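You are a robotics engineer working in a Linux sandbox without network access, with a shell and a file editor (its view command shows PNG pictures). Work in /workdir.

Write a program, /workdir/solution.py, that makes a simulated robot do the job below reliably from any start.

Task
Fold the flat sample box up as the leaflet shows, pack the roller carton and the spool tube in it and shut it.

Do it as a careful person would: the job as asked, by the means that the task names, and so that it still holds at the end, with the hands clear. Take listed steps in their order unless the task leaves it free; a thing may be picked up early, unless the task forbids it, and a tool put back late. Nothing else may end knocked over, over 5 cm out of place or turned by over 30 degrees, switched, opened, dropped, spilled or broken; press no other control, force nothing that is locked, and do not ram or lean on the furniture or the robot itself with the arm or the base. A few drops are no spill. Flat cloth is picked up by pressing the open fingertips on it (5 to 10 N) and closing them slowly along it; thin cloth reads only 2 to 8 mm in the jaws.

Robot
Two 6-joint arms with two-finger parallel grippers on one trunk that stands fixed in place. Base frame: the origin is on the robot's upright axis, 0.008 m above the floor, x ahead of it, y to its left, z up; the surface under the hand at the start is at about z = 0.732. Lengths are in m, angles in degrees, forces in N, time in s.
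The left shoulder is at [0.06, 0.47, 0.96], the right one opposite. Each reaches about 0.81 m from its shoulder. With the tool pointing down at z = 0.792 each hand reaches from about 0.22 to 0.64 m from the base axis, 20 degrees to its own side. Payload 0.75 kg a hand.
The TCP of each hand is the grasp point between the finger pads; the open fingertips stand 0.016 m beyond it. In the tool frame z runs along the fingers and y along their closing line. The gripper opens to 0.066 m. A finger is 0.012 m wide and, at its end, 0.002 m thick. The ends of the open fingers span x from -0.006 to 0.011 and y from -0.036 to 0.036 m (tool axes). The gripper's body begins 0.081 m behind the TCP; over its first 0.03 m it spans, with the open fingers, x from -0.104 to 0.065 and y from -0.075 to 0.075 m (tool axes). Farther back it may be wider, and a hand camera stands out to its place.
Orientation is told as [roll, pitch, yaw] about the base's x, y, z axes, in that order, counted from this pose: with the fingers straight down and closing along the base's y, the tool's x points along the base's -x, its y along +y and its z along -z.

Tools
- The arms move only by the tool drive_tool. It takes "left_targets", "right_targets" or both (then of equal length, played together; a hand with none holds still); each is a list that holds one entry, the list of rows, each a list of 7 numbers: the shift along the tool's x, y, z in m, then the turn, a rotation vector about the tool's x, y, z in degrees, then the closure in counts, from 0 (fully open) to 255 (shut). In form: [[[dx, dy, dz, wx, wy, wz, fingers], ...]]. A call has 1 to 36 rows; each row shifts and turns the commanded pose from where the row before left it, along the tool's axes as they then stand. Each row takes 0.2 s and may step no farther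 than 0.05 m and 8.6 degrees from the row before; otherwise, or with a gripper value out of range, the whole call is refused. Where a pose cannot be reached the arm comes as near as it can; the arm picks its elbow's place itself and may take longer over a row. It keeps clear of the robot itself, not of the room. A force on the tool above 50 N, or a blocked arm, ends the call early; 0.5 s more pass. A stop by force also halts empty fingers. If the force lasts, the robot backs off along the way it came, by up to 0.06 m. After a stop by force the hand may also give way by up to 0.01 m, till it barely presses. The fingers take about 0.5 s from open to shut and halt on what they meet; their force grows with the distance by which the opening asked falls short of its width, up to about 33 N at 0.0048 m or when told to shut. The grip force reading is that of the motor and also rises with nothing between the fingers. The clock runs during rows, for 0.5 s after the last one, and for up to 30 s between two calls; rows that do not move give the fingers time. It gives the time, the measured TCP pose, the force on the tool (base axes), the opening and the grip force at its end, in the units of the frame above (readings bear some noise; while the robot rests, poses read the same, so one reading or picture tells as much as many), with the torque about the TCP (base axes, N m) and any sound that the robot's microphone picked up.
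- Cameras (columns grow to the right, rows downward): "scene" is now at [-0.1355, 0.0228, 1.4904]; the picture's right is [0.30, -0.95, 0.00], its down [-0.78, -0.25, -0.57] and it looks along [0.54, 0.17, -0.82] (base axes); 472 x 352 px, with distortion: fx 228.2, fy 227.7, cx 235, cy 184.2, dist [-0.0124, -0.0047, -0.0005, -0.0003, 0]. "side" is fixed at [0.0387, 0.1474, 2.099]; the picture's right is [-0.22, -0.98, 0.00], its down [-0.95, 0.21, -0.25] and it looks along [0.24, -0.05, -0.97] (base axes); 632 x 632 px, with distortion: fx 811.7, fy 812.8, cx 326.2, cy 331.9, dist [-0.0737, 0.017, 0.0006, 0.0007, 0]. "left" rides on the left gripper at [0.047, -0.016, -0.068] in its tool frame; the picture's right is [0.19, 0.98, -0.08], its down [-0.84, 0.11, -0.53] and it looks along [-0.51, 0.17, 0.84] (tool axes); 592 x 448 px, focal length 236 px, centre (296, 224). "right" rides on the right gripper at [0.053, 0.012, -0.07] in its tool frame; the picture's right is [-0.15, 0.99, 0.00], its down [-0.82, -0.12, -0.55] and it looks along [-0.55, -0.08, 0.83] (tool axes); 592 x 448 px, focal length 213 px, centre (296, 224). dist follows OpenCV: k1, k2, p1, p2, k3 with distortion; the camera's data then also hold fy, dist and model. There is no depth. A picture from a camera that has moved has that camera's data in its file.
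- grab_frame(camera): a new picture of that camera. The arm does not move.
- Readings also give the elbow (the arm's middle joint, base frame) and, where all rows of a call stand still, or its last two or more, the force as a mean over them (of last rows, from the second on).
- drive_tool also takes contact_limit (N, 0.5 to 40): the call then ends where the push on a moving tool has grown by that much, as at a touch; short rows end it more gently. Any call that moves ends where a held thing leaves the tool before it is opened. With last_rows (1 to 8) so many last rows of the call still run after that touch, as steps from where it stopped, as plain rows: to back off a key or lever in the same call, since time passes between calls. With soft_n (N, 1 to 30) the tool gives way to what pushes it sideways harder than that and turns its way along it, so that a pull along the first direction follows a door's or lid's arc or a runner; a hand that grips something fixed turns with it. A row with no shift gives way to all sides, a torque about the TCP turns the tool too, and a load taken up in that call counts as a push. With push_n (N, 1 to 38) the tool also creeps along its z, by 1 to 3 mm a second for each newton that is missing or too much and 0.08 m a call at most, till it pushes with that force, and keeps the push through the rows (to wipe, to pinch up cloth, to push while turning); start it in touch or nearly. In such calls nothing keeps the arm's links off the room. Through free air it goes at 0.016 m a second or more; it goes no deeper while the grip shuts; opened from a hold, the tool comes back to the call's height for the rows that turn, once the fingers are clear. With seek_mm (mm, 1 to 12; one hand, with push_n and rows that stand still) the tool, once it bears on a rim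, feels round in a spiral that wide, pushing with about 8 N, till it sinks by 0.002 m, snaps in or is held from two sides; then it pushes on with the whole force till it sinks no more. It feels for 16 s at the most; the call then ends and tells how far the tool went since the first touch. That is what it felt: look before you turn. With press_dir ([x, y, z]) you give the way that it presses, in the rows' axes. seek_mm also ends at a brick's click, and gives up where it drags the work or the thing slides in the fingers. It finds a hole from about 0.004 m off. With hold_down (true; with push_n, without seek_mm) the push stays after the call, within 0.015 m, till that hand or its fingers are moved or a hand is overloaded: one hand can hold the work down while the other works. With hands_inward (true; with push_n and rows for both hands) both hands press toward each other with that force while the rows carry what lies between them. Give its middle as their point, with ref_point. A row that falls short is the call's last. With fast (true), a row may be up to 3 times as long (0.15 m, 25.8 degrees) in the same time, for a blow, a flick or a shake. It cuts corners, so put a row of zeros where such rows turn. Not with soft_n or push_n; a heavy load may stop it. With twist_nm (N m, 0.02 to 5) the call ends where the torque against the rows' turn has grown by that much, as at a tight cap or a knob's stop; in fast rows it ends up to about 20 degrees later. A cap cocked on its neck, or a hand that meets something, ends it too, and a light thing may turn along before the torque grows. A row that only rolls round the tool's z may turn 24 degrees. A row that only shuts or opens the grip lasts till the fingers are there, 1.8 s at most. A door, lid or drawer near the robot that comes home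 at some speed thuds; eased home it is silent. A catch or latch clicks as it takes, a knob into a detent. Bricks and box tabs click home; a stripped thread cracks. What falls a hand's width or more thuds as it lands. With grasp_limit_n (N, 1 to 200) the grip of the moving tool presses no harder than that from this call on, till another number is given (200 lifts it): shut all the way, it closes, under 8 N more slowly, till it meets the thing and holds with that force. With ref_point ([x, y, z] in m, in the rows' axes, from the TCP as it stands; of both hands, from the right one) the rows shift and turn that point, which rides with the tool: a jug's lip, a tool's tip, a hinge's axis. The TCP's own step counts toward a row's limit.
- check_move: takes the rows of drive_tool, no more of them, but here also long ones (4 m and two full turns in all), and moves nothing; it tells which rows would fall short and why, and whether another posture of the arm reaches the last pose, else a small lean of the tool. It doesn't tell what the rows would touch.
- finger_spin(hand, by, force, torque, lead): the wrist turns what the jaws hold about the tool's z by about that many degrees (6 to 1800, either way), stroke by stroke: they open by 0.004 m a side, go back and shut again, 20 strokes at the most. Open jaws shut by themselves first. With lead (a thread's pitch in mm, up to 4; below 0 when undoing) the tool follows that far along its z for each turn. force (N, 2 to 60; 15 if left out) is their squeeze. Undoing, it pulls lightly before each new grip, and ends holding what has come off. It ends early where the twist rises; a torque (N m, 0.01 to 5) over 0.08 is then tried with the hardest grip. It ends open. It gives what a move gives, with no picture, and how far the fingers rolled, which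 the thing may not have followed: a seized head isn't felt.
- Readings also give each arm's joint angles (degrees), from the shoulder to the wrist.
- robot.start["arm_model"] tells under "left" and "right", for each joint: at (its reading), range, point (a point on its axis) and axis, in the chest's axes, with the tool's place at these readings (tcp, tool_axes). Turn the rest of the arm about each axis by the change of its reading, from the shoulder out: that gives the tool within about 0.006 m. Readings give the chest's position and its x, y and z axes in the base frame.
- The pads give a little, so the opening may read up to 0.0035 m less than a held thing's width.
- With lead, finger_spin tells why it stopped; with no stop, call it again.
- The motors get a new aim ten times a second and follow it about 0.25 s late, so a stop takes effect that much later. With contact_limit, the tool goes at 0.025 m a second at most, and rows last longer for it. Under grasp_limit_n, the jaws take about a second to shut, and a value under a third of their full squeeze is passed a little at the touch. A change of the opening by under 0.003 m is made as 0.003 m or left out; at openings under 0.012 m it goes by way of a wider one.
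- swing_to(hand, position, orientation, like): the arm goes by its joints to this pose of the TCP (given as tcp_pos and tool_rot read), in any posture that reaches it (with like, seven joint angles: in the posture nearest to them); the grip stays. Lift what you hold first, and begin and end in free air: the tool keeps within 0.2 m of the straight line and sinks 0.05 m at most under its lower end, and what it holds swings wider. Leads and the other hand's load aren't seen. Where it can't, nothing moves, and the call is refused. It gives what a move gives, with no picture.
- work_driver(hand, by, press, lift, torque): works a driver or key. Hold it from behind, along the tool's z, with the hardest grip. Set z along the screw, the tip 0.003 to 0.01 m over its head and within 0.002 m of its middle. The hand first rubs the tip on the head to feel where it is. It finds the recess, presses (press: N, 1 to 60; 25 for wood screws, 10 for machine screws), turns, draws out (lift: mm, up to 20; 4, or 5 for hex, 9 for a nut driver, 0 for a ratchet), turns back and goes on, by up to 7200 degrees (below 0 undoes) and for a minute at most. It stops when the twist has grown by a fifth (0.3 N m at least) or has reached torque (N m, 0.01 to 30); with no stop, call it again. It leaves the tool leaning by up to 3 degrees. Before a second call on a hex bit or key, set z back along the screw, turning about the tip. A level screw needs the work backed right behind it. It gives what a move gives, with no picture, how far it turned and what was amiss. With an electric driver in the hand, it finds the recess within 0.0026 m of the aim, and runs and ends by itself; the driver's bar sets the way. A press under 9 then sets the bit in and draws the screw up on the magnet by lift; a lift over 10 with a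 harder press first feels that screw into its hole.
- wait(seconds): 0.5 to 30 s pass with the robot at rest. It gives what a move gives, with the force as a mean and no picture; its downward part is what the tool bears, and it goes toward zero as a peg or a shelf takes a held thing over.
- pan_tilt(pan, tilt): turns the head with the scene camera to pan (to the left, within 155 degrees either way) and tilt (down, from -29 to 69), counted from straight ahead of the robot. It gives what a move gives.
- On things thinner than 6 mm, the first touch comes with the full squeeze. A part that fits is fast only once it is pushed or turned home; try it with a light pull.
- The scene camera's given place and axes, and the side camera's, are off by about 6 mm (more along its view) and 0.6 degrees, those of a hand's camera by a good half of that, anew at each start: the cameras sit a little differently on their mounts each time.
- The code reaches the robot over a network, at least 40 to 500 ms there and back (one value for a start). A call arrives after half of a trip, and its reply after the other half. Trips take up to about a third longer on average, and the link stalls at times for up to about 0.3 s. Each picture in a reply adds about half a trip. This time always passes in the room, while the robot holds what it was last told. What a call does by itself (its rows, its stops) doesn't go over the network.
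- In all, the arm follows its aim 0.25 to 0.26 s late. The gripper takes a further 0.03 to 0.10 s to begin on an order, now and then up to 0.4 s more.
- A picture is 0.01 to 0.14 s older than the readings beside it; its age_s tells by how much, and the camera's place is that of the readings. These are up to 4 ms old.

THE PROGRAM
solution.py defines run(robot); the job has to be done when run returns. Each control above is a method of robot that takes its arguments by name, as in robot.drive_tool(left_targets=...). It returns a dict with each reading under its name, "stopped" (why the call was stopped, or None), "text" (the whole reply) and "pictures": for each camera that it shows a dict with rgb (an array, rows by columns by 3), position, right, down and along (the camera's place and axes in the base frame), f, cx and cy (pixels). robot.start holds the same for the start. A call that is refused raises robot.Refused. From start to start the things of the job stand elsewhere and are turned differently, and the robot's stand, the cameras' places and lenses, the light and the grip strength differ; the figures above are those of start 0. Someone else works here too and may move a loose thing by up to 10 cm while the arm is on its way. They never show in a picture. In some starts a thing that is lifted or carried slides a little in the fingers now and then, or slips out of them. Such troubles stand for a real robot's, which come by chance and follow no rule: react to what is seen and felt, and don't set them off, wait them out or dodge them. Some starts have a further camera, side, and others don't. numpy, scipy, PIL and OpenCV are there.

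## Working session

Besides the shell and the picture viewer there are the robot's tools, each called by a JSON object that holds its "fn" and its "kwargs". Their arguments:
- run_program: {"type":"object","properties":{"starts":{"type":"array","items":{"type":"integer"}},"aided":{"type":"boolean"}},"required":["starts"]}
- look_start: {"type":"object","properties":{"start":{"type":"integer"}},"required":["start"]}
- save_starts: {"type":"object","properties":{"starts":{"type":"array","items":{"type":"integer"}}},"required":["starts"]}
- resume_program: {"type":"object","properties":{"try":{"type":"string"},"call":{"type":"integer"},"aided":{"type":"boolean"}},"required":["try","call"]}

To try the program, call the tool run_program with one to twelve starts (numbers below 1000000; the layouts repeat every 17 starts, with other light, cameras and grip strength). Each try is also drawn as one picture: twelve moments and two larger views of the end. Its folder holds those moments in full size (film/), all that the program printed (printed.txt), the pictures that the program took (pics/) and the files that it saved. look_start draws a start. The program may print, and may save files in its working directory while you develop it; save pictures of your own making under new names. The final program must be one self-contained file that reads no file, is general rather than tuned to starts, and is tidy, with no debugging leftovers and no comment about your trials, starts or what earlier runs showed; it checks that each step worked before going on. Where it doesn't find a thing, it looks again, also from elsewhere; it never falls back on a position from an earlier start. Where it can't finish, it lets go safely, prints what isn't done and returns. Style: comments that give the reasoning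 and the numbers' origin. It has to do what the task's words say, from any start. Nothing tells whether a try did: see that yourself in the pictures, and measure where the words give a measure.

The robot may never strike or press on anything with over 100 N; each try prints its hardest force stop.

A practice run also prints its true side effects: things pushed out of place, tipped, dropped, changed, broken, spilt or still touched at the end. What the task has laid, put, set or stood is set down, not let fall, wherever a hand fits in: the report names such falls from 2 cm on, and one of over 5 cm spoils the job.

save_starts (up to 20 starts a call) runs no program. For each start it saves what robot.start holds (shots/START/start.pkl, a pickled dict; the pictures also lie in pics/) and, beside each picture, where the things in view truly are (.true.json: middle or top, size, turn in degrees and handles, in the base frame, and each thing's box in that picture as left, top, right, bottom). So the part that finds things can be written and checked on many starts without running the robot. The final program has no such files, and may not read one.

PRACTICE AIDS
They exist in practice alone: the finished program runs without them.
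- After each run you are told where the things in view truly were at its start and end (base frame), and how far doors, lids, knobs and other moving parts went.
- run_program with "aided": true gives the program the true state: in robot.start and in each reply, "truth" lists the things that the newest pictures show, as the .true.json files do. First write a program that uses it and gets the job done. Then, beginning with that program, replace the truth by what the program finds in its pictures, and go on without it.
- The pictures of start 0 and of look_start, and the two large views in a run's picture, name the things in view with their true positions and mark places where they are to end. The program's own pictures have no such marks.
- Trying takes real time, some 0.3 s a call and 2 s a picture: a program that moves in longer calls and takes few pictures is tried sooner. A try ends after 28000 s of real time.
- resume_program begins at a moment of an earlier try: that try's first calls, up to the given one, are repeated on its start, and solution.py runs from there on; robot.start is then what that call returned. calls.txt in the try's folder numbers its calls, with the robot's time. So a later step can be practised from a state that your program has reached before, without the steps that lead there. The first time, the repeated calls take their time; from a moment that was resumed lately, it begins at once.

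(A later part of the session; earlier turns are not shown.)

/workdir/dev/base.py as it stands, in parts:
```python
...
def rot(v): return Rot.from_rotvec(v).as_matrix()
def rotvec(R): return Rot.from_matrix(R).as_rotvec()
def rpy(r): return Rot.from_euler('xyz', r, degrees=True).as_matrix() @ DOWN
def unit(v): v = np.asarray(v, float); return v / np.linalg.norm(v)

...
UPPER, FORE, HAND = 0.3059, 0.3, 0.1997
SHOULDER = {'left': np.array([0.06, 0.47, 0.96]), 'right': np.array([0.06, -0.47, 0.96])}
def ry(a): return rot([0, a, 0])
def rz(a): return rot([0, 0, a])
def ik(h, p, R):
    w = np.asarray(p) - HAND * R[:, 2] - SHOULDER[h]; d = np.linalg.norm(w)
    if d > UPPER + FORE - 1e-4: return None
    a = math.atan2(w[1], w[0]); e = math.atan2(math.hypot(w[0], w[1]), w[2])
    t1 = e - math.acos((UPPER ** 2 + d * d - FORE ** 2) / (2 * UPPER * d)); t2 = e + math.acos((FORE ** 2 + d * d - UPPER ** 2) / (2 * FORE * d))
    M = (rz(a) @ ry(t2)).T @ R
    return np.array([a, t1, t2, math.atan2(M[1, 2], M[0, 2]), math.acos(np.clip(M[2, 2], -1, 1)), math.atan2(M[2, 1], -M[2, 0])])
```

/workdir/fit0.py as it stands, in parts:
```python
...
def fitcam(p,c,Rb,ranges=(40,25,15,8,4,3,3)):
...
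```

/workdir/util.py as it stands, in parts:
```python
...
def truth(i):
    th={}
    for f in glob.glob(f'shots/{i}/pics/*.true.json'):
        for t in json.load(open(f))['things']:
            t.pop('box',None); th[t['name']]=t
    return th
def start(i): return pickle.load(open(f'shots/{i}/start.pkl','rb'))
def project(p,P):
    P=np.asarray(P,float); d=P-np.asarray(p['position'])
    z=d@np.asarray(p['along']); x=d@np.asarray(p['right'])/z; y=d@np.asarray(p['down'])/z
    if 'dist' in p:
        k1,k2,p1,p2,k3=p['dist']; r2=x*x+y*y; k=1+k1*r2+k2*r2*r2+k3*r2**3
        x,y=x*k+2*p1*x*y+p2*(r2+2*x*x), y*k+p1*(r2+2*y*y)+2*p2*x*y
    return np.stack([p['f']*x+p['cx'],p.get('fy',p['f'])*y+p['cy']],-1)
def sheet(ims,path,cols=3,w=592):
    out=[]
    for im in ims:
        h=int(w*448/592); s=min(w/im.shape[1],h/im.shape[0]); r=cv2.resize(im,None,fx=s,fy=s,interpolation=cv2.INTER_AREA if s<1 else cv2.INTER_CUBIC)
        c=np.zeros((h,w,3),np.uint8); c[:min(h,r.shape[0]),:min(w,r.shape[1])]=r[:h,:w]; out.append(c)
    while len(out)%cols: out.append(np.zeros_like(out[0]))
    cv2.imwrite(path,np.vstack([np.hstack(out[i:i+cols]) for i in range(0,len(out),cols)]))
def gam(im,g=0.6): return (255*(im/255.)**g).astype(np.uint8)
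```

```bash
cd /workdir; grep -v None runs/003_start1*/out.txt | head; cat > fit1.py <<'E'
from fit0 import *
def chain(h,qd):
    s=1 if h=='right' else -1; q=np.radians(qd)
    a=s*q[0]; t1=q[1]+math.radians(11.31); t2=q[1]+q[3]
    S=SHOULDER[h]; n=rz(a)[:,1]; E=S+UPPER*(rz(a)@ry(t1))[:,2]; R2=rz(a)@ry(t2); W=E+FORE*R2[:,2]
    R4=R2@rz(s*q[4]); R5=R4@ry(q[5]); R=R5@rz(s*q[6])
    return np.array([[0,0,1.],n,n,R2[:,2],R4[:,1],R[:,2]]),np.array([S,S,E,W,W,W]),R,W+HAND*R[:,2]
def grav(ax,pt,R):
    S,E,W=pt[1],pt[2],pt[3]
    ms=[(0.8,S+(E-S)*.7,2),(0.75,(E+W)/2,3),(0.12,W+.04*R[:,2],5),(0.8,W+.1*R[:,2]-.012*R[:,0],6)]
    return np.array([sum(np.cross(c-pt[j],[0,0,-9.81*m])@ax[j] for m,c,k in ms if j<k) for j in range(6)])
def feats(h,last,p):
    ax,pt,R,t=chain(h,last[h+'_joint angles']); pc=np.array(p['position'])
    J=np.vstack([np.cross(ax,pc-pt).T,ax.T]); g=grav(ax,pt,R)
    I=np.eye(3);Z=np.zeros((3,3))
    F={'off':(J,.04),'flex':((J*g)[:,1:]*[1/6,1/3,1,1,5],.03),'lash':((J*np.tanh(g/.01))[:,3:],.02),'base':(np.vstack([I,Z]),.01),
       'brot':(np.vstack([np.cross(I,pc-pt[0]).T,I])[:,:2],.01),'cam':(np.vstack([R,Z]),.004),'crot':(np.vstack([Z,R]),.006),
       'len':(np.vstack([np.array([unit(pt[2]-pt[1]),unit(pt[3]-pt[2])]).T,Z[:,:2]]),.003)}
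    return F,g
def solve(D,keys,skip=None):
    A=[np.hstack([d['F'][k][0]*d['F'][k][1] for k in keys]) for d in D]
    H=np.eye(A[0].shape[1]);b=np.zeros(len(H))
    for i,(a,d) in enumerate(zip(A,D)):
        if i!=skip: H+=a.T@d['W']@a; b+=a.T@d['W']@d['x']
    return np.linalg.solve(H,b),A
if __name__=='__main__':
  ALL={}
  for run in sys.argv[1:]:
    L=pickle.load(open(run+'/log.pkl','rb')); th={}
    for _,_,r in L: th.update({t['name']:t for t in r.get('truth',[])})
    c=np.array(th['flat sample box']['centre']); d=np.array(th['flat sample box inner wall']['centre'])-th['flat sample box lid flap']['centre']; Rb=rz(math.atan2(-d[0],d[1]))
    DD={'left':[],'right':[]}
    for tag,cmd,r in L:
        if tag!='pic': last=r; lt=tag; continue
        for h,p in r['pictures'].items():
            D=DD[h]; F,g=feats(h,last,p); keys=list(F); x0=np.zeros(6)
            if D: x0=np.hstack([F[k][0]*F[k][1] for k in keys])@solve(D,keys)[0]
            p2=dict(p); p2['position']=p['position']+x0[:3]
            for k in('right','down','along'): p2[k]=rot(x0[3:])@p[k]
            x,pc,Rc,res,ok,uv,d=fitcam(p2,c,Rb,(30,15,8,4,3,3) if len(D)<3 else (12,8,4,3,3))
            x=np.r_[x[:3]+x0[:3],rotvec(rot(x[3:])@rot(x0[3:]))]
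            if ok.sum()<110: continue
            D.append(dict(F=F,x=x,g=g,W=np.diag([1/.001**2]*3+[1/.004**2]*3),q=last[h+'_joint angles'],n=ok.sum(),pc=pc,Rc=Rc,p=p,c=c,Rb=Rb,lever=np.array(last[h+'_tcp_pos'])-p['position'],last=last,cmd=cmd[h]))
    for h,D in DD.items(): ALL[run,h]=D
  pickle.dump(ALL,open('cal.pkl','wb'))
E
python3 fit1.py runs/003_start16 runs/003_start14; cat > fit2.py <<'E'
from fit1 import *
np.set_printoptions(suppress=True,precision=2,linewidth=200)
ALL=pickle.load(open('cal.pkl','rb'))
for k,D in ALL.items():
    print(k,len(D))
    for keys in (['off','cam','crot'],['off','base','cam','crot'],['off','flex','cam','crot'],['off','lash','cam','crot'],['off','flex','lash','cam','crot'],['off','flex','lash','base','brot','len','cam','crot']):
        R=[]
        for i,d in enumerate(D):
            w,A=solve(D,keys,i); r=d['x']-A[i]@w; r[:3]+=np.cross(r[3:],d['lever']); R.append(r)
        R=np.array(R); print('  ',keys,np.sqrt((R**2).mean(0))*np.r_[[1000]*3,[57.3]*3])
        if len(keys)>=5:
            w,A=solve(D,keys); i=0
            for kk in keys:
                n=D[0]['F'][kk][0].shape[1]; print('      ',kk,w[i:i+n]*D[0]['F'][kk][1]*(1000 if kk in('base','cam','len') else 57.3),end=''); i+=n
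            print()
E
python3 fit2.py
```

```text
('runs/003_start16', 'left') 23
   ['off', 'cam', 'crot'] [1.52 1.23 1.25 0.42 0.16 0.21]
   ['off', 'base', 'cam', 'crot'] [1.23 1.05 1.12 0.47 0.15 0.23]
   ['off', 'flex', 'cam', 'crot'] [1.44 1.3  1.35 0.42 0.17 0.2 ]
   ['off', 'lash', 'cam', 'crot'] [1.58 1.27 1.25 0.42 0.15 0.21]
   ['off', 'flex', 'lash', 'cam', 'crot'] [1.44 1.28 1.33 0.43 0.18 0.21]
       off [ 0.85 -0.76  0.2  -2.32 -0.59 -2.34]       flex [ 0.13  0.6  -0.71  0.15  1.06]       lash [ 0.06  0.01 -0.07]       cam [ 1.58 -0.9   2.69]       crot [-0.39 -0.11 -0.05]
   ['off', 'flex', 'lash', 'base', 'brot', 'len', 'cam', 'crot'] [1.23 1.27 1.27 0.51 0.19 0.23]
       off [ 0.9   0.74  0.07 -2.4  -0.6  -2.26]       flex [-0.12 -0.02 -0.29  0.34  0.57]       lash [ 0.03  0.02 -0.03]       base [-2.18  2.24  3.64]       brot [-0.17 -0.26]       len [ 0.2  -0.34]       cam [ 1.56 -0.91  3.35]       crot [-0.4  -0.07 -0.06]
('runs/003_start16', 'right') 31
   ['off', 'cam', 'crot'] [1.32 1.39 1.47 0.24 0.3  0.18]
   ['off', 'base', 'cam', 'crot'] [1.34 0.91 1.39 0.24 0.3  0.15]
   ['off', 'flex', 'cam', 'crot'] [1.31 1.4  1.43 0.23 0.31 0.15]
   ['off', 'lash', 'cam', 'crot'] [1.32 1.41 1.49 0.23 0.31 0.18]
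   ['off', 'flex', 'lash', 'cam', 'crot'] [1.3  1.4  1.42 0.24 0.31 0.17]
       off [ 0.58  1.13 -0.88 -2.34  0.49 -0.27]       flex [-0.28  0.29 -0.51 -0.46  0.35]       lash [ 0.03 -0.   -0.05]       cam [ 3.14  0.06 -9.11]       crot [ 0.29  0.6  -0.01]
   ['off', 'flex', 'lash', 'base', 'brot', 'len', 'cam', 'crot'] [1.17 0.92 1.04 0.21 0.31 0.17]
       off [ 0.84  0.62 -0.48 -1.78  0.28 -0.21]       flex [-0.38  0.95 -0.18 -0.75 -0.27]       lash [0.06 0.01 0.03]       base [ 5.24  1.16 -3.51]       brot [-0.14 -0.57]       len [ 1.73 -1.26]       cam [ 3.14  0.09 -8.94]       crot [ 0.28  0.55 -0.01]
('runs/003_start14', 'left') 0
   ['off', 'cam', 'crot'] [nan nan nan nan nan nan]
   ['off', 'base', 'cam', 'crot'] [nan nan nan nan nan nan]
   ['off', 'flex', 'cam', 'crot'] [nan nan nan nan nan nan]
   ['off', 'lash', 'cam', 'crot'] [nan nan nan nan nan nan]
   ['off', 'flex', 'lash', 'cam', 'crot'] [nan nan nan nan nan nan]/workdir/fit2.py:10: RuntimeWarning: Mean of empty slice.
  R=np.array(R); print('  ',keys,np.sqrt((R**2).mean(0))*np.r_[[1000]*3,[57.3]*3])
numpy/_core/_methods.py:144: RuntimeWarning: invalid value encountered in scalar divide
  ret = ret.dtype.type(ret / rcount)
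Traceback (most recent call last):
  File "/workdir/fit2.py", line 12, in <module>
    w,A=solve(D,keys); i=0
        ~~~~~^^^^^^^^
  File "/workdir/fit1.py", line 22, in solve
    H=np.eye(A[0].shape[1]);b=np.zeros(len(H))
             ~^^^
IndexError: list index out of range
```

```bash
cd /workdir; cat > t3.py <<'E'
from fit1 import *
ALL=pickle.load(open('cal.pkl','rb'))
Y,X=np.meshgrid(np.arange(0.19,-0.31,-0.00025),np.arange(0.14,0,-0.00025))
acc=np.zeros(X.shape+(3,));ws=np.zeros(X.shape)+1e-9
for k,D in ALL.items():
    if not D: continue
    m=np.max([d['p']['rgb'].max(-1) for d in D],0)>130; m=cv2.erode(m.astype(np.uint8),np.ones((9,9))).astype(np.float32)
    for d in D:
      for sx in (1,-1):
        p=d['p'];Rc=d['Rc']
        Q=d['c']+np.stack([X*sx,Y,0*X+.0015],-1)@d['Rb'].T
        v=Q-d['pc']; r=np.linalg.norm(v,axis=-1)
        uv=project(dict(position=d['pc'],right=Rc[:,0],down=Rc[:,1],along=Rc[:,2],f=p['f'],cx=p['cx']-.5,cy=p['cy']-.5),Q).astype(np.float32)
        w=cv2.remap(m,uv[...,0],uv[...,1],cv2.INTER_NEAREST)*(v@Rc[:,2]>0)*(v[...,2]/r)**8/r**4
        acc+=w[...,None]*cv2.remap(p['rgb'][...,::-1],uv[...,0],uv[...,1],cv2.INTER_CUBIC); ws+=w
im=(acc/ws[...,None]).astype(np.uint8)
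g=cv2.cvtColor(im,cv2.COLOR_BGR2GRAY).astype(np.float32); hp=np.clip(128+(g-cv2.GaussianBlur(g,(0,0),20))*6,0,255).astype(np.uint8)
for a,b in segs:
    cv2.line(im,(int((190-a[1])*64),int((140-a[0])*64)),(int((190-b[1])*64),int((140-b[0])*64)),(0,255,0),1,cv2.LINE_AA,4)
cv2.imwrite('v/a.png',np.vstack([im,cv2.cvtColor(hp,cv2.COLOR_GRAY2BGR)]))
E
python3 t3.py
```

```text
(no output)
```

View /workdir/v/a.png

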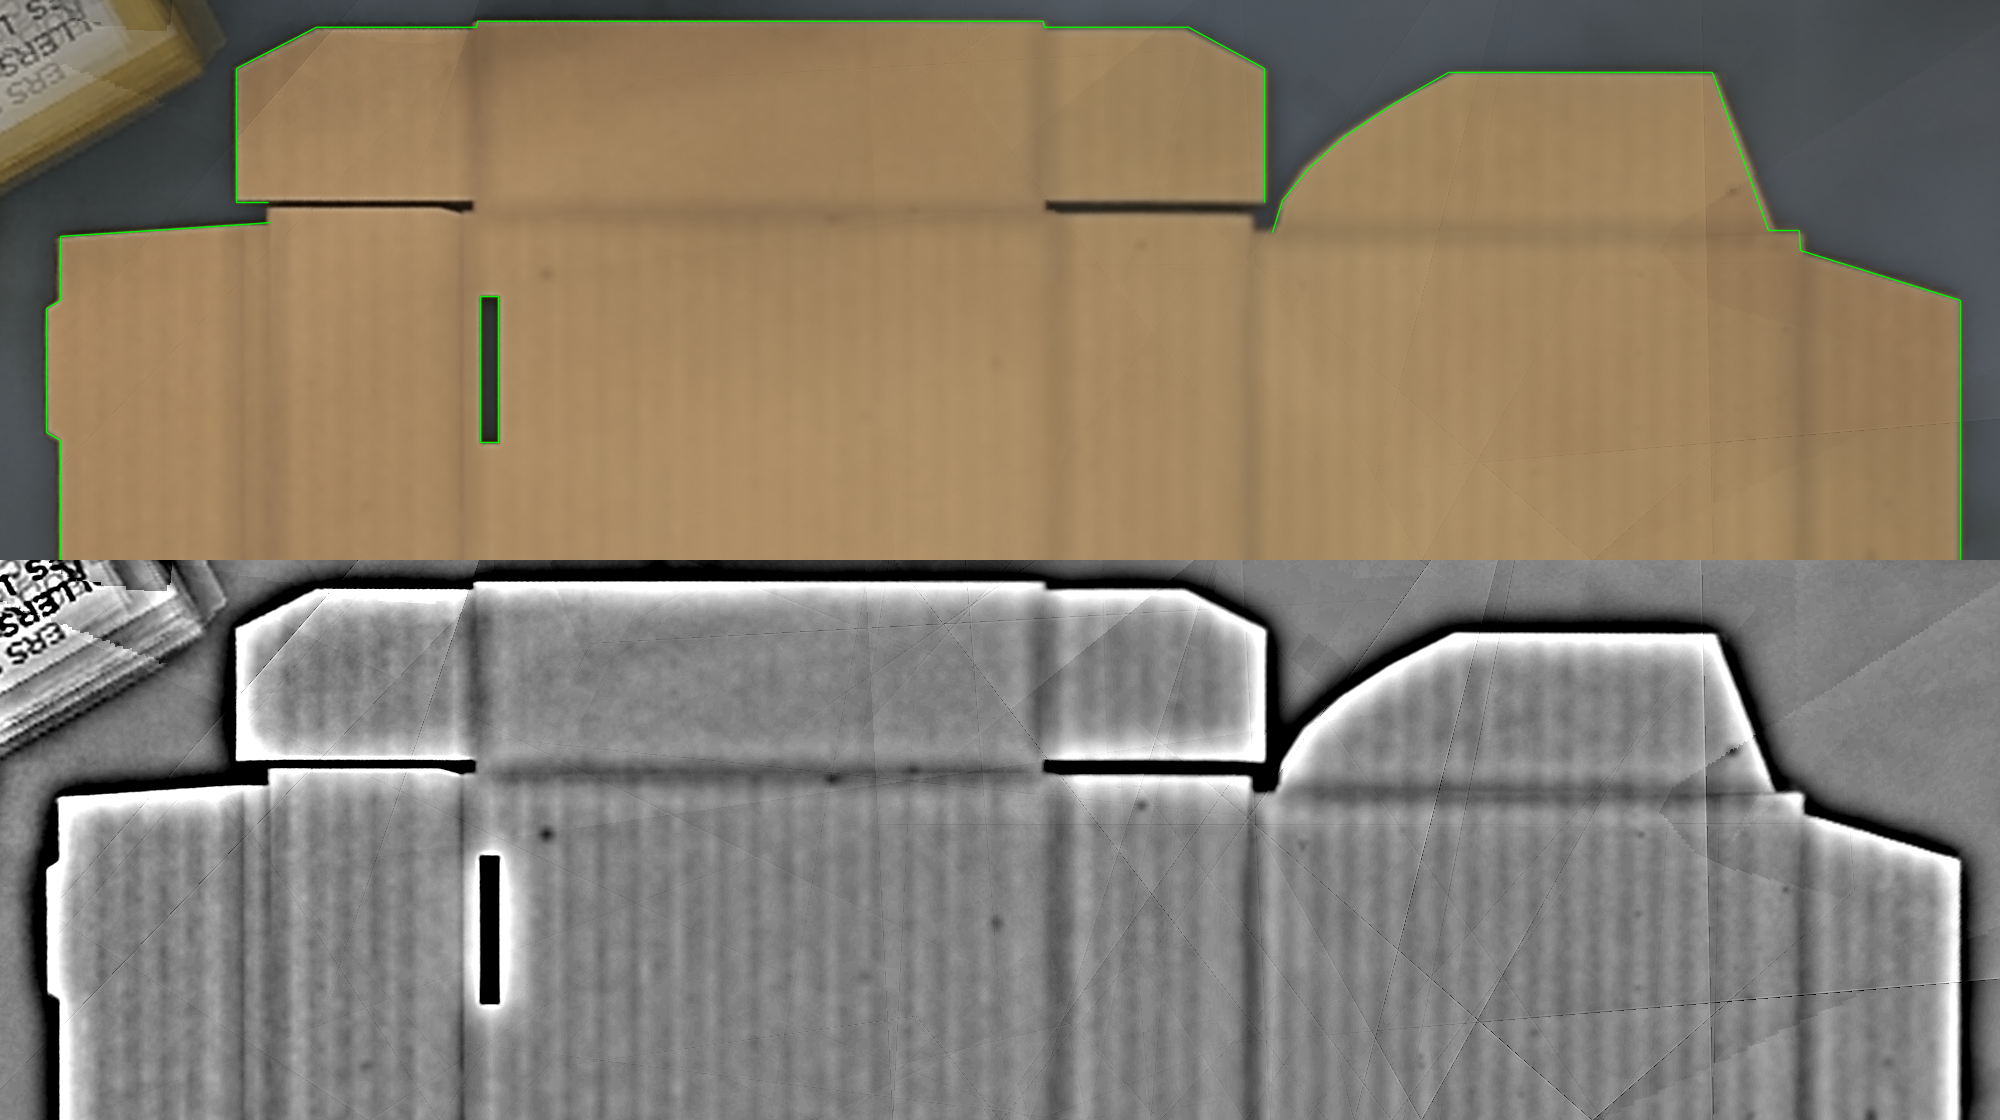

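{"fn": "save_starts", "kwargs": {"starts": [17,19,22,105,1003,5011,77777,123456]}}

```text
shots/17: start.pkl, pics/000_scene.true.json, pics/000_right.true.json, pics/000_left.true.json, pics/000_side.true.json
shots/19: start.pkl, pics/000_scene.true.json, pics/000_right.true.json, pics/000_left.true.json, pics/000_side.true.json
shots/22: start.pkl, pics/000_scene.true.json, pics/000_right.true.json, pics/000_left.true.json, pics/000_side.true.json
shots/105: start.pkl, pics/000_scene.true.json, pics/000_right.true.json, pics/000_left.true.json, pics/000_side.true.json
shots/1003: start.pkl, pics/000_scene.true.json, pics/000_right.true.json, pics/000_left.true.json, pics/000_side.true.json
shots/5011: start.pkl, pics/000_scene.true.json, pics/000_right.true.json, pics/000_left.true.json, pics/000_side.true.json
shots/77777: start.pkl, pics/000_scene.true.json, pics/000_right.true.json, pics/000_left.true.json, pics/000_side.true.json
shots/123456: start.pkl, pics/000_scene.true.json, pics/000_right.true.json, pics/000_left.true.json, pics/000_side.true.json
```

```bash
cd /workdir; cat > t4.py <<'E'
from util import *
for i in [17,19,22,105,1003,5011,77777,123456]:
    th=truth(i); s=start(i)
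    print(i,i%17,list(s['pictures']),[(th[n]['centre'],th[n]['size'],th[n]['yaw']) for n in ['flat sample box','roller carton','spool tube','leaflet'] if n in th])
ims=[]
for i in [2,19,22,105,1003,5011,77777,123456]:
    s=start(i); p=s['pictures'].get('side',s['pictures']['scene']); im=gam(p['rgb'][...,::-1].copy(),.7)
    for z,x,c in ((0.833,0.2,(0,255,0)),(0.833,0.17,(0,0,255))):
        for q in project(p,[[x,y,z] for y in np.arange(-.6,.6,.03)]): cv2.circle(im,tuple(q.astype(int)),1,c,-1)
    ims.append(im)
sheet(ims,'v/a.png',4,480)
E
python3 t4.py
```

```text
17 0 ['scene', 'right', 'left', 'side'] [([0.333, 0.059, 0.734], [0.173, 0.148, 0.003], 159.0), ([0.438, 0.299, 0.742], [0.09, 0.046, 0.02], -99.0), ([0.359, 0.321, 0.743], [0.12, 0.024, 0.022], -82.0)]
19 2 ['scene', 'right', 'left', 'side'] [([0.258, -0.182, 0.736], [0.173, 0.148, 0.003], 142.0), ([0.405, 0.094, 0.744], [0.09, 0.046, 0.02], -62.0), ([0.468, -0.046, 0.745], [0.12, 0.024, 0.022], -165.0), ([0.506, -0.478, 0.867], [0.42, 0.193, 0.265], -134.0)]
22 5 ['scene', 'right', 'left', 'side'] [([0.332, -0.153, 0.734], [0.173, 0.148, 0.003], 119.0), ([0.582, 0.022, 0.743], [0.09, 0.046, 0.02], 58.0), ([0.365, 0.123, 0.744], [0.12, 0.024, 0.022], -128.0), ([0.507, -0.358, 0.866], [0.42, 0.193, 0.265], -133.0)]
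105 3 ['scene', 'right', 'left', 'side'] [([0.3, -0.12, 0.751], [0.173, 0.148, 0.003], -163.0), ([0.47, 0.259, 0.76], [0.09, 0.046, 0.02], -135.0), ([0.257, 0.238, 0.761], [0.12, 0.024, 0.022], 149.0), ([0.667, -0.14, 0.882], [0.42, 0.193, 0.265], -80.0)]
1003 0 ['scene', 'right', 'left', 'side'] [([0.333, 0.059, 0.734], [0.173, 0.148, 0.003], 159.0), ([0.438, 0.299, 0.742], [0.09, 0.046, 0.02], -99.0), ([0.359, 0.321, 0.743], [0.12, 0.024, 0.022], -82.0)]
5011 13 ['scene', 'right', 'left', 'side'] [([0.42, -0.037, 0.735], [0.173, 0.148, 0.003], 148.0), ([0.435, 0.181, 0.744], [0.09, 0.046, 0.02], 43.0), ([0.6, 0.228, 0.745], [0.12, 0.024, 0.022], 26.0)]
77777 2 ['scene', 'right', 'left', 'side'] [([0.258, -0.182, 0.736], [0.173, 0.148, 0.003], 142.0), ([0.405, 0.094, 0.744], [0.09, 0.046, 0.02], -62.0), ([0.468, -0.046, 0.745], [0.12, 0.024, 0.022], -165.0), ([0.506, -0.478, 0.867], [0.42, 0.193, 0.265], -134.0)]
123456 2 ['scene', 'right', 'left', 'side'] [([0.258, -0.182, 0.736], [0.173, 0.148, 0.003], 142.0), ([0.405, 0.094, 0.744], [0.09, 0.046, 0.02], -62.0), ([0.468, -0.046, 0.745], [0.12, 0.024, 0.022], -165.0), ([0.506, -0.477, 0.867], [0.42, 0.193, 0.265], -134.0)]
```

View /workdir/v/a.png

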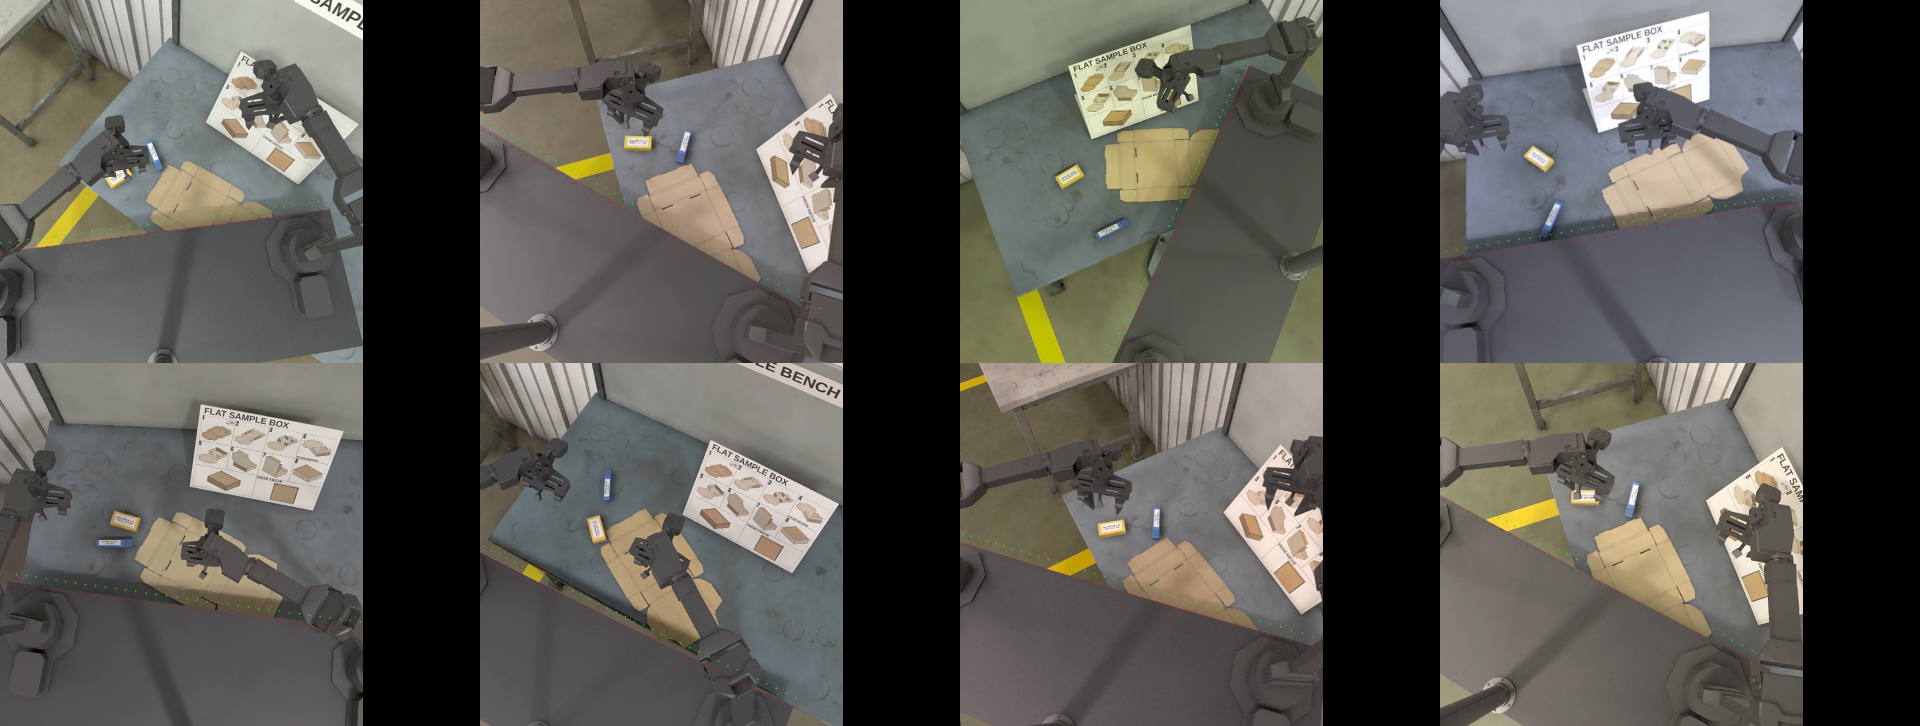

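```bash
cd /workdir; cat > t5.py <<'E'
from util import *
ims=[]
for i in range(17):
    th=truth(i); s=start(i); p=s['pictures']['side']; z=th['flat sample box']['centre'][2]
    Y,X=np.meshgrid(np.arange(0.56,-0.56,-0.003),np.arange(0.85,0,-0.003))
    uv=project(p,np.stack([X,Y,0*X+z],-1)).astype(np.float32)
    im=gam(cv2.remap(p['rgb'][...,::-1],uv[...,0],uv[...,1],cv2.INTER_LINEAR),.7)
    for x in (0.17,0.35,0.55): cv2.line(im,(0,int((0.85-x)/.003)),(400,int((0.85-x)/.003)),(0,255,0) if x==.35 else (0,0,255),1)
    cv2.line(im,(187,0),(187,300),(0,255,0),1); cv2.putText(im,str(i),(3,275),0,.7,(255,255,255),2)
    ims.append(im)
sheet(ims,'v/a.png',5,374)
E
python3 t5.py
```

```text
(no output)
```

View /workdir/v/a.png

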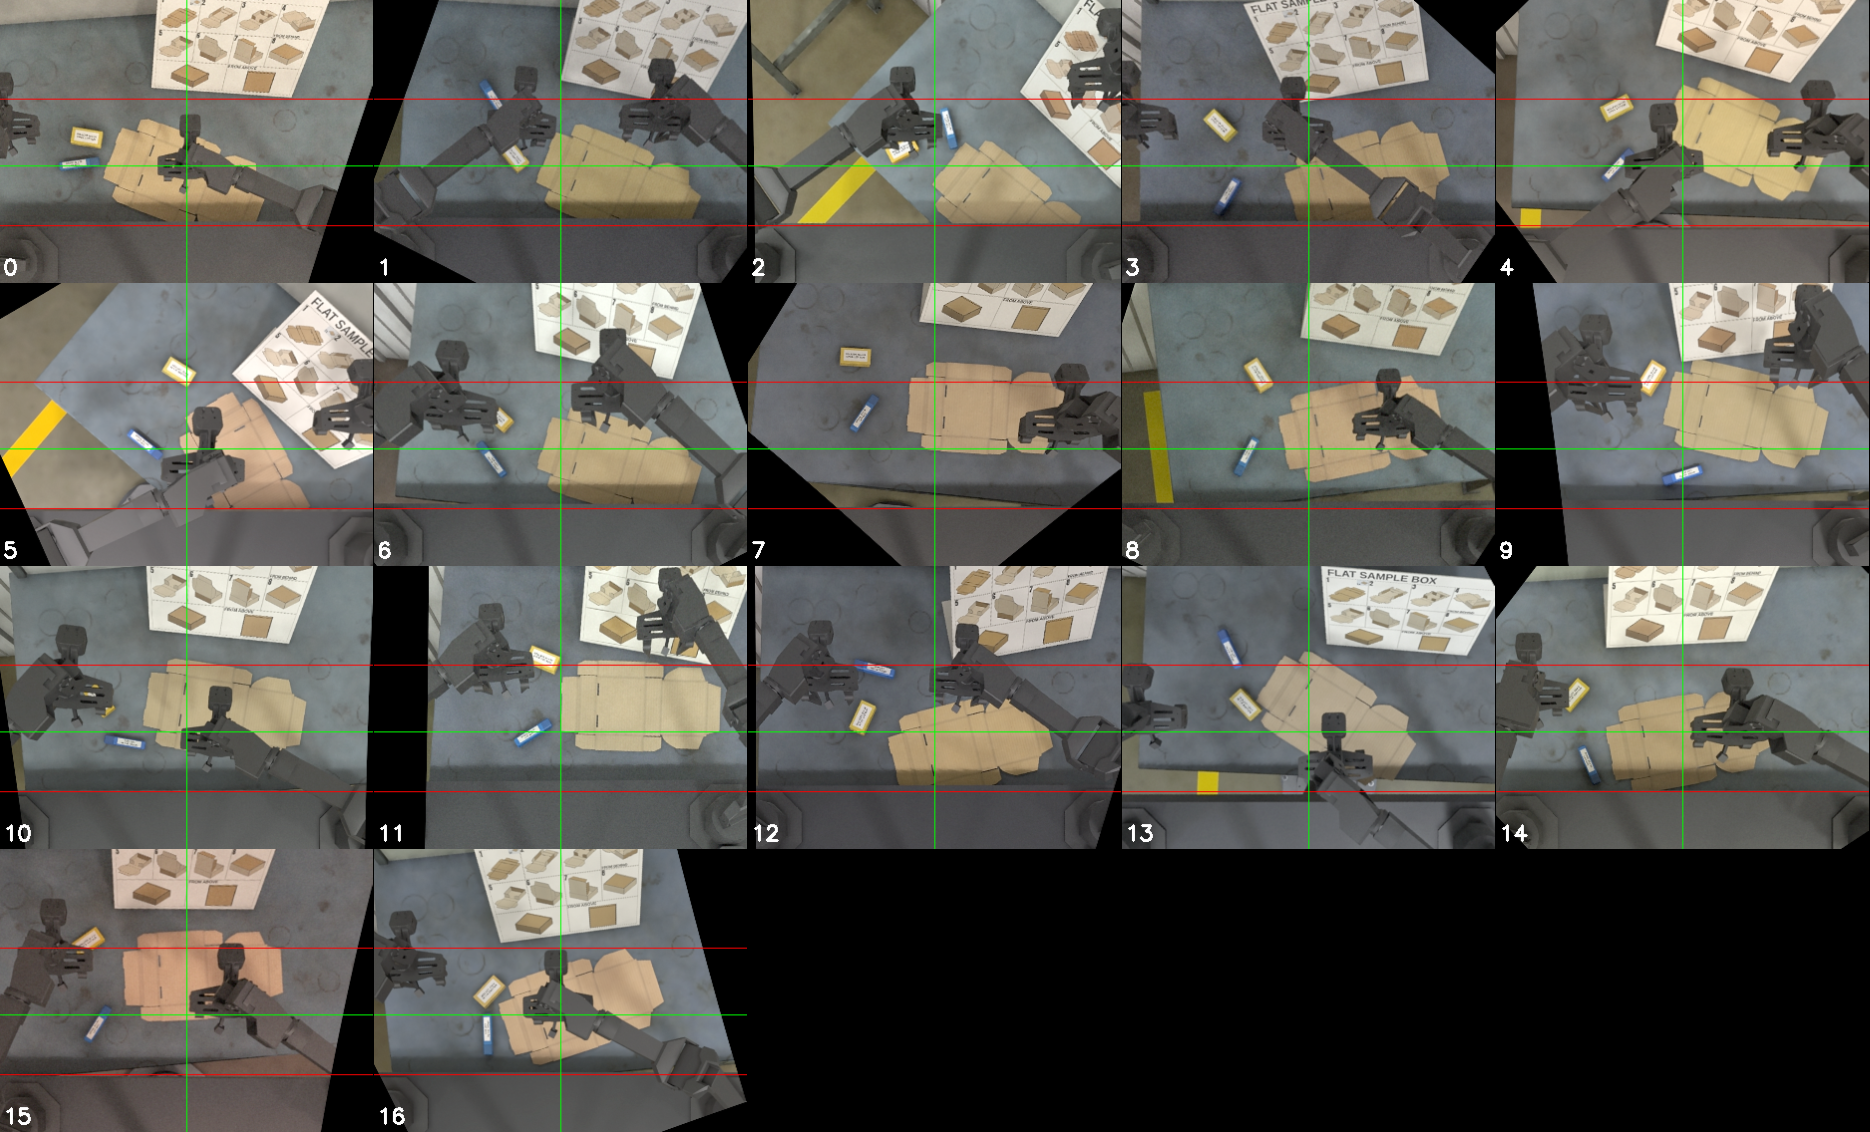

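```bash
cd /workdir
cat > t6.py <<'E'
from fit1 import *
np.set_printoptions(suppress=True,precision=2,linewidth=200)
for run in ['runs/003_start16','runs/003_start14']:
    L=pickle.load(open(run+'/log.pkl','rb'))
    for h in ('left','right'):
        prev=None;E=[];S=[];G=[]
        for tag,cmd,r in L:
            if tag=='pic': continue
            if prev is not None and np.linalg.norm(prev[0]-cmd[h][0])>1e-4:
                p0,R0=prev;p,R=cmd[h];w=rotvec(R0.T@R)
                Q=np.degrees([ik(h,p0+(p-p0)*t,R0@rot(w*t)) for t in np.linspace(0,1,30)])
                qr=np.degrees(ik(h,r[h+'_tcp_pos'],rpy(r[h+'_tool_rot'])))
                Q[:,2]-=Q[:,1]; qr[2]-=qr[1]
                s=np.zeros(6)
                for d in np.diff(Q,axis=0): s=np.clip(s+d/.5,-1,1)
                ax,pt,RR,t=chain(h,r[h+'_joint angles'])
                E.append(qr-Q[-1]);S.append(s);G.append(grav(ax,pt,RR))
            prev=cmd[h]
        E,S,G=map(np.array,(E,S,G)); ok=abs(E).max(1)<5; E,S,G=E[ok],S[ok],G[ok]
        print(run,h,len(E))
        for j in range(6):
            A=np.c_[np.ones(len(E)),S[:,j],G[:,j]]; w=np.linalg.lstsq(A,E[:,j],rcond=1e-6)[0]; print('  ',j,w,'res',round((E[:,j]-A@w).std(),2),'G',G[:,j].mean().round(2),G[:,j].std().round(2))
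E
python3 t6.py
```

```text
runs/003_start16 left 35
   0 [ 0.   -0.09  0.  ] res 0.15 G 0.0 0.0
   1 [-2.15 -0.76  0.37] res 0.47 G 8.42 1.3
   2 [ 1.05  0.05 -0.47] res 0.96 G 3.59 0.3
   3 [ 0.4  -0.15  0.09] res 0.33 G 0.09 0.21
   4 [ 0.35 -0.01  0.59] res 0.63 G 0.01 0.17
   5 [-0.36 -0.21  1.74] res 0.33 G 0.0 0.02
runs/003_start16 right 35
   0 [ 0.02 -0.09  0.  ] res 0.17 G 0.0 0.0
   1 [-0.95 -0.84  0.16] res 0.21 G 7.93 1.34
   2 [ 0.62 -0.36 -0.2 ] res 0.37 G 3.53 0.24
   3 [ 0.29 -0.09 -0.43] res 0.24 G -0.13 0.21
   4 [ 0.06 -0.24 -0.05] res 0.32 G -0.0 0.15
   5 [-0.12 -0.16  2.41] res 0.3 G 0.0 0.02
runs/003_start14 left 35
   0 [ 0.01 -0.12  0.  ] res 0.17 G 0.0 0.0
   1 [-0.54 -0.72  0.2 ] res 0.4 G 8.38 1.24
   2 [ 0.83 -0.22 -0.41] res 0.72 G 3.52 0.25
   3 [ 0.6  -0.1   0.63] res 0.21 G 0.1 0.14
   4 [ 0.37 -0.04 -0.49] res 0.45 G -0.04 0.15
   5 [-0.04 -0.18  3.46] res 0.32 G 0.0 0.02
runs/003_start14 right 35
   0 [ 0.07 -0.05  0.  ] res 0.15 G 0.0 0.0
   1 [-0.76 -0.82  0.11] res 0.3 G 7.9 1.5
   2 [-0.19 -0.36  0.14] res 0.45 G 3.56 0.29
   3 [ 0.26 -0.11 -1.08] res 0.36 G -0.16 0.2
   4 [-0.15 -0.31 -0.78] res 0.37 G 0.02 0.15
   5 [-0.36 -0.1   4.75] res 0.37 G -0.0 0.02
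```

```bash
cd /workdir; cat > t7.py <<'E'
from fit1 import *
np.set_printoptions(suppress=True,precision=2,linewidth=200)
L=pickle.load(open('runs/003_start16/log.pkl','rb')); k0=set(L[0][2])
h='left';prev=None
for tag,cmd,r in L:
    if tag=='pic': continue
    ex={k:r[k] for k in r if k not in k0}
    if prev is not None and np.linalg.norm(prev[0]-cmd[h][0])>1e-4:
        p0,R0=prev;p,R=cmd[h];w=rotvec(R0.T@R)
        Q=np.degrees([ik(h,p0+(p-p0)*t,R0@rot(w*t)) for t in np.linspace(0,1,30)])
        qr=np.degrees(ik(h,r[h+'_tcp_pos'],rpy(r[h+'_tool_rot']))); Q[:,2]-=Q[:,1]; qr[2]-=qr[1]
        print(tag,(qr-Q[-1]),np.round(Q[-1]-Q[-4],1)[:3],np.round(Q[-1])[1:3],ex)
    elif ex: print(tag,ex)
    prev=cmd[h]
E
python3 t7.py | cut -c1-260 | head -24
```

```text
top {'left_mean force': [3.38, -1.16, 0.26], 'right_mean force': [4.3, 5.65, 0.02]}
p0 {'left_mean force': [3.08, -1.27, 0.15], 'right_mean force': [3.04, 2.16, -1.7]}
p1 {'left_mean force': [3.02, -1.56, 0.43], 'right_mean force': [-2.84, -2.22, 0.59]}
p2 {'left_mean force': [3.02, -1.39, 0.47], 'right_mean force': [2.82, 2.81, -1.76]}
p3 {'left_mean force': [3.14, -1.41, 0.33], 'right_mean force': [-1.98, -2.71, -0.08]}
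p4 {'left_mean force': [3.04, -1.56, 0.35], 'right_mean force': [-3.61, -2.33, 0.46]}
p5 {'left_mean force': [3.05, -0.94, 0.42], 'right_mean force': [-3.91, -5.05, 0.08]}
p6 {'left_mean force': [2.75, -1.67, 0.35], 'right_mean force': [6.16, 6.93, -0.71]}
p7 {'left_mean force': [2.77, -1.02, 0.44], 'right_mean force': [5.13, 4.83, -1.48]}
p8 {'left_mean force': [3.1, -1.48, 0.59], 'right_mean force': [3.27, 3.61, -1.29]}
p9 {'left_mean force': [3.17, -1.23, 0.45], 'right_mean force': [2.31, 4.14, -1.27]}
p10 {'left_mean force': [2.71, -1.43, 0.54], 'right_mean force': [-2.46, -2.81, 0.3]}
p11 {'left_mean force': [3.24, -1.4, 0.5], 'right_mean force': [-2.21, -4.86, -0.24]}
p12 {'left_mean force': [2.89, -1.31, 0.4], 'right_mean force': [-0.94, -0.8, -1.52]}
p13 {'left_mean force': [3.05, -1.46, -0.04], 'right_mean force': [-2.24, -4.34, 0.12]}
p14 {'left_mean force': [2.93, -1.46, 0.42], 'right_mean force': [2.65, 4.85, -1.23]}
p15 {'left_mean force': [2.86, -1.42, 0.47], 'right_mean force': [-4.46, -4.45, -0.63]}
p16 {'left_mean force': [2.98, -1.27, 0.39], 'right_mean force': [-3.53, -3.43, 0.4]}
p17 {'left_mean force': [3.05, -1.36, 0.41], 'right_mean force': [4.21, 3.57, -1.04]}
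p18 {'left_mean force': [3.05, -1.24, 0.46], 'right_mean force': [2.85, 2.56, -0.94]}
p19 {'left_mean force': [3.03, -1.13, 0.64], 'right_mean force': [-1.67, -0.74, 0.56]}
p20 {'left_mean force': [2.81, -1.39, 0.29], 'right_mean force': [-3.35, -5.27, -0.33]}
p21 {'left_mean force': [2.83, -0.92, 0.26], 'right_mean force': [2.79, 1.94, -0.86]}
p22 {'left_mean force': [2.87, -1.17, 0.39], 'right_mean force': [-2.06, -2.49, -0.44]}
```

```bash
cd /workdir; sed -i "s/if k not in k0}/if k not in k0 and 'mean' not in k}/" t7.py; python3 t7.py | cut -c1-200 | head -36
```

```text
top [-0.11  0.39 -0.48  0.5   0.08  0.02] [-2.   6.4 -9.8] [49. 45.] {}
p0 [-0.2   1.04 -1.37  0.12  0.72 -0.11] [0.2 0.3 1.2] [48. 62.] {}
p1 [-0.08 -0.29  0.1   0.74 -0.15 -0.44] [ 2.   2.4 -3. ] [43. 78.] {}
p2 [ 0.17  0.71 -1.48  0.31  1.05  0.4 ] [ -0.9   5.8 -10.7] [61. 34.] {}
p3 [-0.09  0.11 -0.69  1.04  0.78 -0.86] [ 1.5  4.3 -7. ] [57. 52.] {}
p4 [ 0.09  1.46  0.48 -0.05 -0.24  0.07] [ 0.3 -0.1 -0.6] [52. 51.] {}
p5 [-0.11  1.17 -0.09  0.83  0.8  -0.48] [-2.4  0.2 -0.3] [49. 58.] {}
p6 [ 0.19  0.08 -0.42  0.62  1.02 -0.15] [ 0.4  0.6 -0.8] [50. 57.] {}
p7 [-0.18  1.52 -0.78  0.84 -0.06 -0.56] [ 1.4 -1.6  5.1] [36. 93.] {}
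p8 [ 0.04  0.77 -1.56  0.18  1.   -0.3 ] [ -1.9   5.9 -10.9] [70. 26.] {}
p9 [ 0.09  1.19 -0.32  0.03 -0.03  0.08] [ 2.4 -3.2  5. ] [ 25. 101.] {}
p10 [ 0.32 -0.05  0.02  0.17 -0.19 -0.18] [-2.   1.6 -2.5] [37. 84.] {}
p11 [ 0.45  0.03 -0.31  0.29  0.26 -0.01] [-0.1  0.5 -1.3] [40. 72.] {}
p12 [-0.09  0.91 -1.5   0.28  1.19  0.1 ] [ 0.5  0.5 -1.4] [66. 21.] {}
p13 [-0.32  0.68 -0.4   0.89 -0.03 -1.28] [ 2.2 -1.9  8.2] [ 24. 118.] {}
p14 [-0.16 -0.   -0.05  0.9  -0.08 -1.3 ] [ -2.1   5.3 -11.6] [54. 44.] {}
p15 [ 0.    0.59 -1.01  0.36  0.62 -0.2 ] [-1.1  1.4 -1. ] [60. 45.] {}
p16 [-0.07  2.2  -1.29  0.31  0.68 -0.33] [ 0.2 -1.   0.6] [54. 45.] {}
p17 [ 0.07  0.66 -0.44  1.1   0.19 -0.73] [1.  0.5 0.6] [51. 63.] {}
p18 [-0.08  1.94 -1.11  0.49  0.13 -0.62] [ 0.3 -1.3  0.4] [38. 69.] {}
p19 [ 0.19  0.05 -0.41  0.69  0.41 -0.3 ] [-0.4  0.5  0.1] [41. 72.] {}
p20 [-0.04  1.4  -0.27  0.36  0.07 -0.13] [ 1.4 -0.9  1.1] [46. 59.] {}
p21 [ 0.14  1.44 -2.89  0.38  1.48 -0.67] [-0.7  3.3 -5.9] [67. 24.] {}
p22 [-0.05  2.82 -4.66  0.47  2.42 -0.27] [-0.9  1.5 -3.5] [68. 14.] {}
p23 [ 0.06  1.94 -0.87 -0.    0.89 -0.25] [ 0.9 -0.8  4. ] [49. 67.] {}
p24 [-0.1   0.23 -0.3   0.37  0.14 -0.63] [ 0.3  0.9 -2. ] [50. 55.] {}
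p25 [-0.16  1.27  0.19  0.52 -0.79 -0.8 ] [1.6 0.1 0.1] [47. 61.] {}
p26 [ 0.2  -0.46  0.58  0.17 -0.71 -0.43] [-1.1  2.8 -4. ] [56. 64.] {}
p27 [ 0.01  0.77 -1.22  0.06  0.93  0.15] [-2.6  3.4 -5.6] [54. 57.] {}
p28 [-0.19 -0.15  0.23  0.36 -0.17 -0.94] [ 1.1  0.8 -1.8] [52. 54.] {}
p29 [-0.18  1.25 -0.53  0.47  0.11 -0.13] [ 0.7 -4.3  6.6] [36. 77.] {}
p30 [ 0.16  0.16 -0.26  0.83 -0.11 -0.89] [-0.2  1.9 -0.7] [47. 79.] {}
p31 [-0.3   0.55 -0.01 -0.48 -0.04  0.19] [ 2.7 -3.2  2.3] [ 24. 112.] {}
mid [ 0.1  -0.12 -0.02 -0.19  0.26 -0.45] [-4.   1.  -2.6] [36. 64.] {}
away [-0.2   0.69 -0.14 -0.08 -0.37 -0.38] [ 4.1 -2.1  1.4] [ 6. 97.] {}
```

```bash
cd /workdir; cat > t8.py <<'E'
from fit1 import *
np.set_printoptions(suppress=True,precision=2,linewidth=200)
for run in ['runs/003_start16','runs/003_start14']:
    L=pickle.load(open(run+'/log.pkl','rb'))
    for h in ('right',):
        prev=None;E=[];T=[];S=[];G=[]
        for tag,cmd,r in L:
            if tag=='pic': continue
            if prev is not None and np.linalg.norm(prev[0]-cmd[h][0])>1e-4 and h+'_mean force' in r:
                p0,R0=prev;p,R=cmd[h];w=rotvec(R0.T@R)
                Q=np.degrees([ik(h,p0+(p-p0)*t,R0@rot(w*t)) for t in np.linspace(0,1,30)])
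                qr=np.degrees(ik(h,r[h+'_tcp_pos'],rpy(r[h+'_tool_rot'])))
                Q[:,2]-=Q[:,1]; qr[2]-=qr[1]
                s=np.zeros(6)
                for d in np.diff(Q,axis=0): s=np.clip(s+d/.5,-1,1)
                ax,pt,RR,t=chain(h,r[h+'_joint angles'])
                J=np.vstack([np.cross(ax,t-pt).T,ax.T])
                if Q[-1,2]>45: E.append(qr-Q[-1]);T.append(J.T@np.r_[r[h+'_mean force'],r[h+'_torque']]);S.append(s);G.append(grav(ax,pt,RR))
            prev=cmd[h]
        E,T,S,G=map(np.array,(E,T,S,G))
        print(run,h,len(E))
        for j in range(6):
            w=np.polyfit(T[:,j],E[:,j],1); w2=np.polyfit(S[:,j],T[:,j],1); print('  ',j,'deg/Nm',w,'res',round((E[:,j]-np.polyval(w,T[:,j])).std(),2),'tau vs s',w2,(T[:,j]-np.polyval(w2,S[:,j])).std().round(2))
        print(np.c_[G[:,1],S[:,1],T[:,1],E[:,1]][np.argsort(G[:,1])].T)
E
python3 t8.py
```

```text
runs/003_start16 right 27
   0 deg/Nm [0.1  0.03] res 0.19 tau vs s [-0.08  0.  ] 0.24
   1 deg/Nm [0.67 0.  ] res 0.77 tau vs s [-0.07  0.22] 0.28
   2 deg/Nm [0.38 0.05] res 0.3 tau vs s [-0.98 -0.03] 0.3
   3 deg/Nm [0.29 0.37] res 0.27 tau vs s [-0.04 -0.02] 0.08
   4 deg/Nm [-0.24 -0.02] res 0.32 tau vs s [ 0.48 -0.05] 0.56
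   5 deg/Nm [ 0.51 -0.15] res 0.33 tau vs s [0.01 0.01] 0.03
[[ 5.45  5.92  6.09  6.11  6.69  6.71  6.73  7.    7.16  7.28  7.51  7.59  7.61  7.7   7.73  8.07  8.08  8.28  8.28  8.36  8.43  8.83  8.83  8.89  9.01  9.09  9.47]
 [-1.   -1.    1.   -1.    1.    1.   -1.   -1.    1.    0.36  1.   -1.    1.   -1.   -1.    1.    1.    1.    1.   -1.   -1.   -1.    1.    1.    1.    1.    1.  ]
 [ 0.28  0.12  0.28  0.33 -0.13  0.12  0.5   0.56  0.24 -0.49  0.2   0.27  0.13  0.13  0.99  0.17 -0.16  0.68  0.24  0.17  0.06 -0.08 -0.1  -0.03  0.4   0.3   0.36]
 [ 0.56  0.93 -0.77  0.76 -0.5  -1.01  0.92  1.4  -0.68 -0.19 -0.61  1.15 -0.61  1.16  0.96 -0.02 -0.39  0.09 -0.55  1.25  1.13  1.25 -0.5  -0.26 -0.54 -0.33 -0.8 ]]
runs/003_start14 right 26
   0 deg/Nm [0.08 0.05] res 0.15 tau vs s [-0.05 -0.04] 0.3
   1 deg/Nm [0.37 0.04] res 0.81 tau vs s [-0.09  0.16] 0.37
   2 deg/Nm [0.32 0.23] res 0.44 tau vs s [-1.12  0.01] 0.32
   3 deg/Nm [0.62 0.55] res 0.34 tau vs s [-0.01  0.  ] 0.11
   4 deg/Nm [-0.09 -0.11] res 0.45 tau vs s [0.45 0.02] 0.62
   5 deg/Nm [ 5.4  -0.46] res 0.38 tau vs s [0.   0.01] 0.03
[[ 5.43  5.46  5.87  6.04  6.13  6.48  6.71  6.71  6.81  6.95  6.98  7.13  7.51  7.6   7.73  8.03  8.29  8.38  8.66  8.69  8.75  8.84  8.87  8.88  8.92  9.5 ]
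 [-1.   -1.   -1.    1.   -1.   -1.    1.   -1.   -1.    1.   -1.    1.    1.    1.   -1.    1.    1.   -1.   -1.    1.    1.    1.   -1.    1.    1.    1.  ]
 [ 0.1   0.23  0.03  0.3   0.54  0.14  0.33  0.42  0.26  0.08  0.35  0.25  0.17  0.34  1.18 -0.09 -0.67 -0.03 -0.05  0.35 -0.4   0.17 -0.14 -0.79  0.32  0.6 ]
 [ 0.5   0.77  0.45 -1.06  0.74  0.93 -0.97  0.7   1.39 -0.58  1.16 -0.77 -0.58 -0.54  0.92 -0.76 -0.9   0.67  1.05 -0.04 -0.47 -0.72  1.73 -0.11 -0.46 -0.52]]
```

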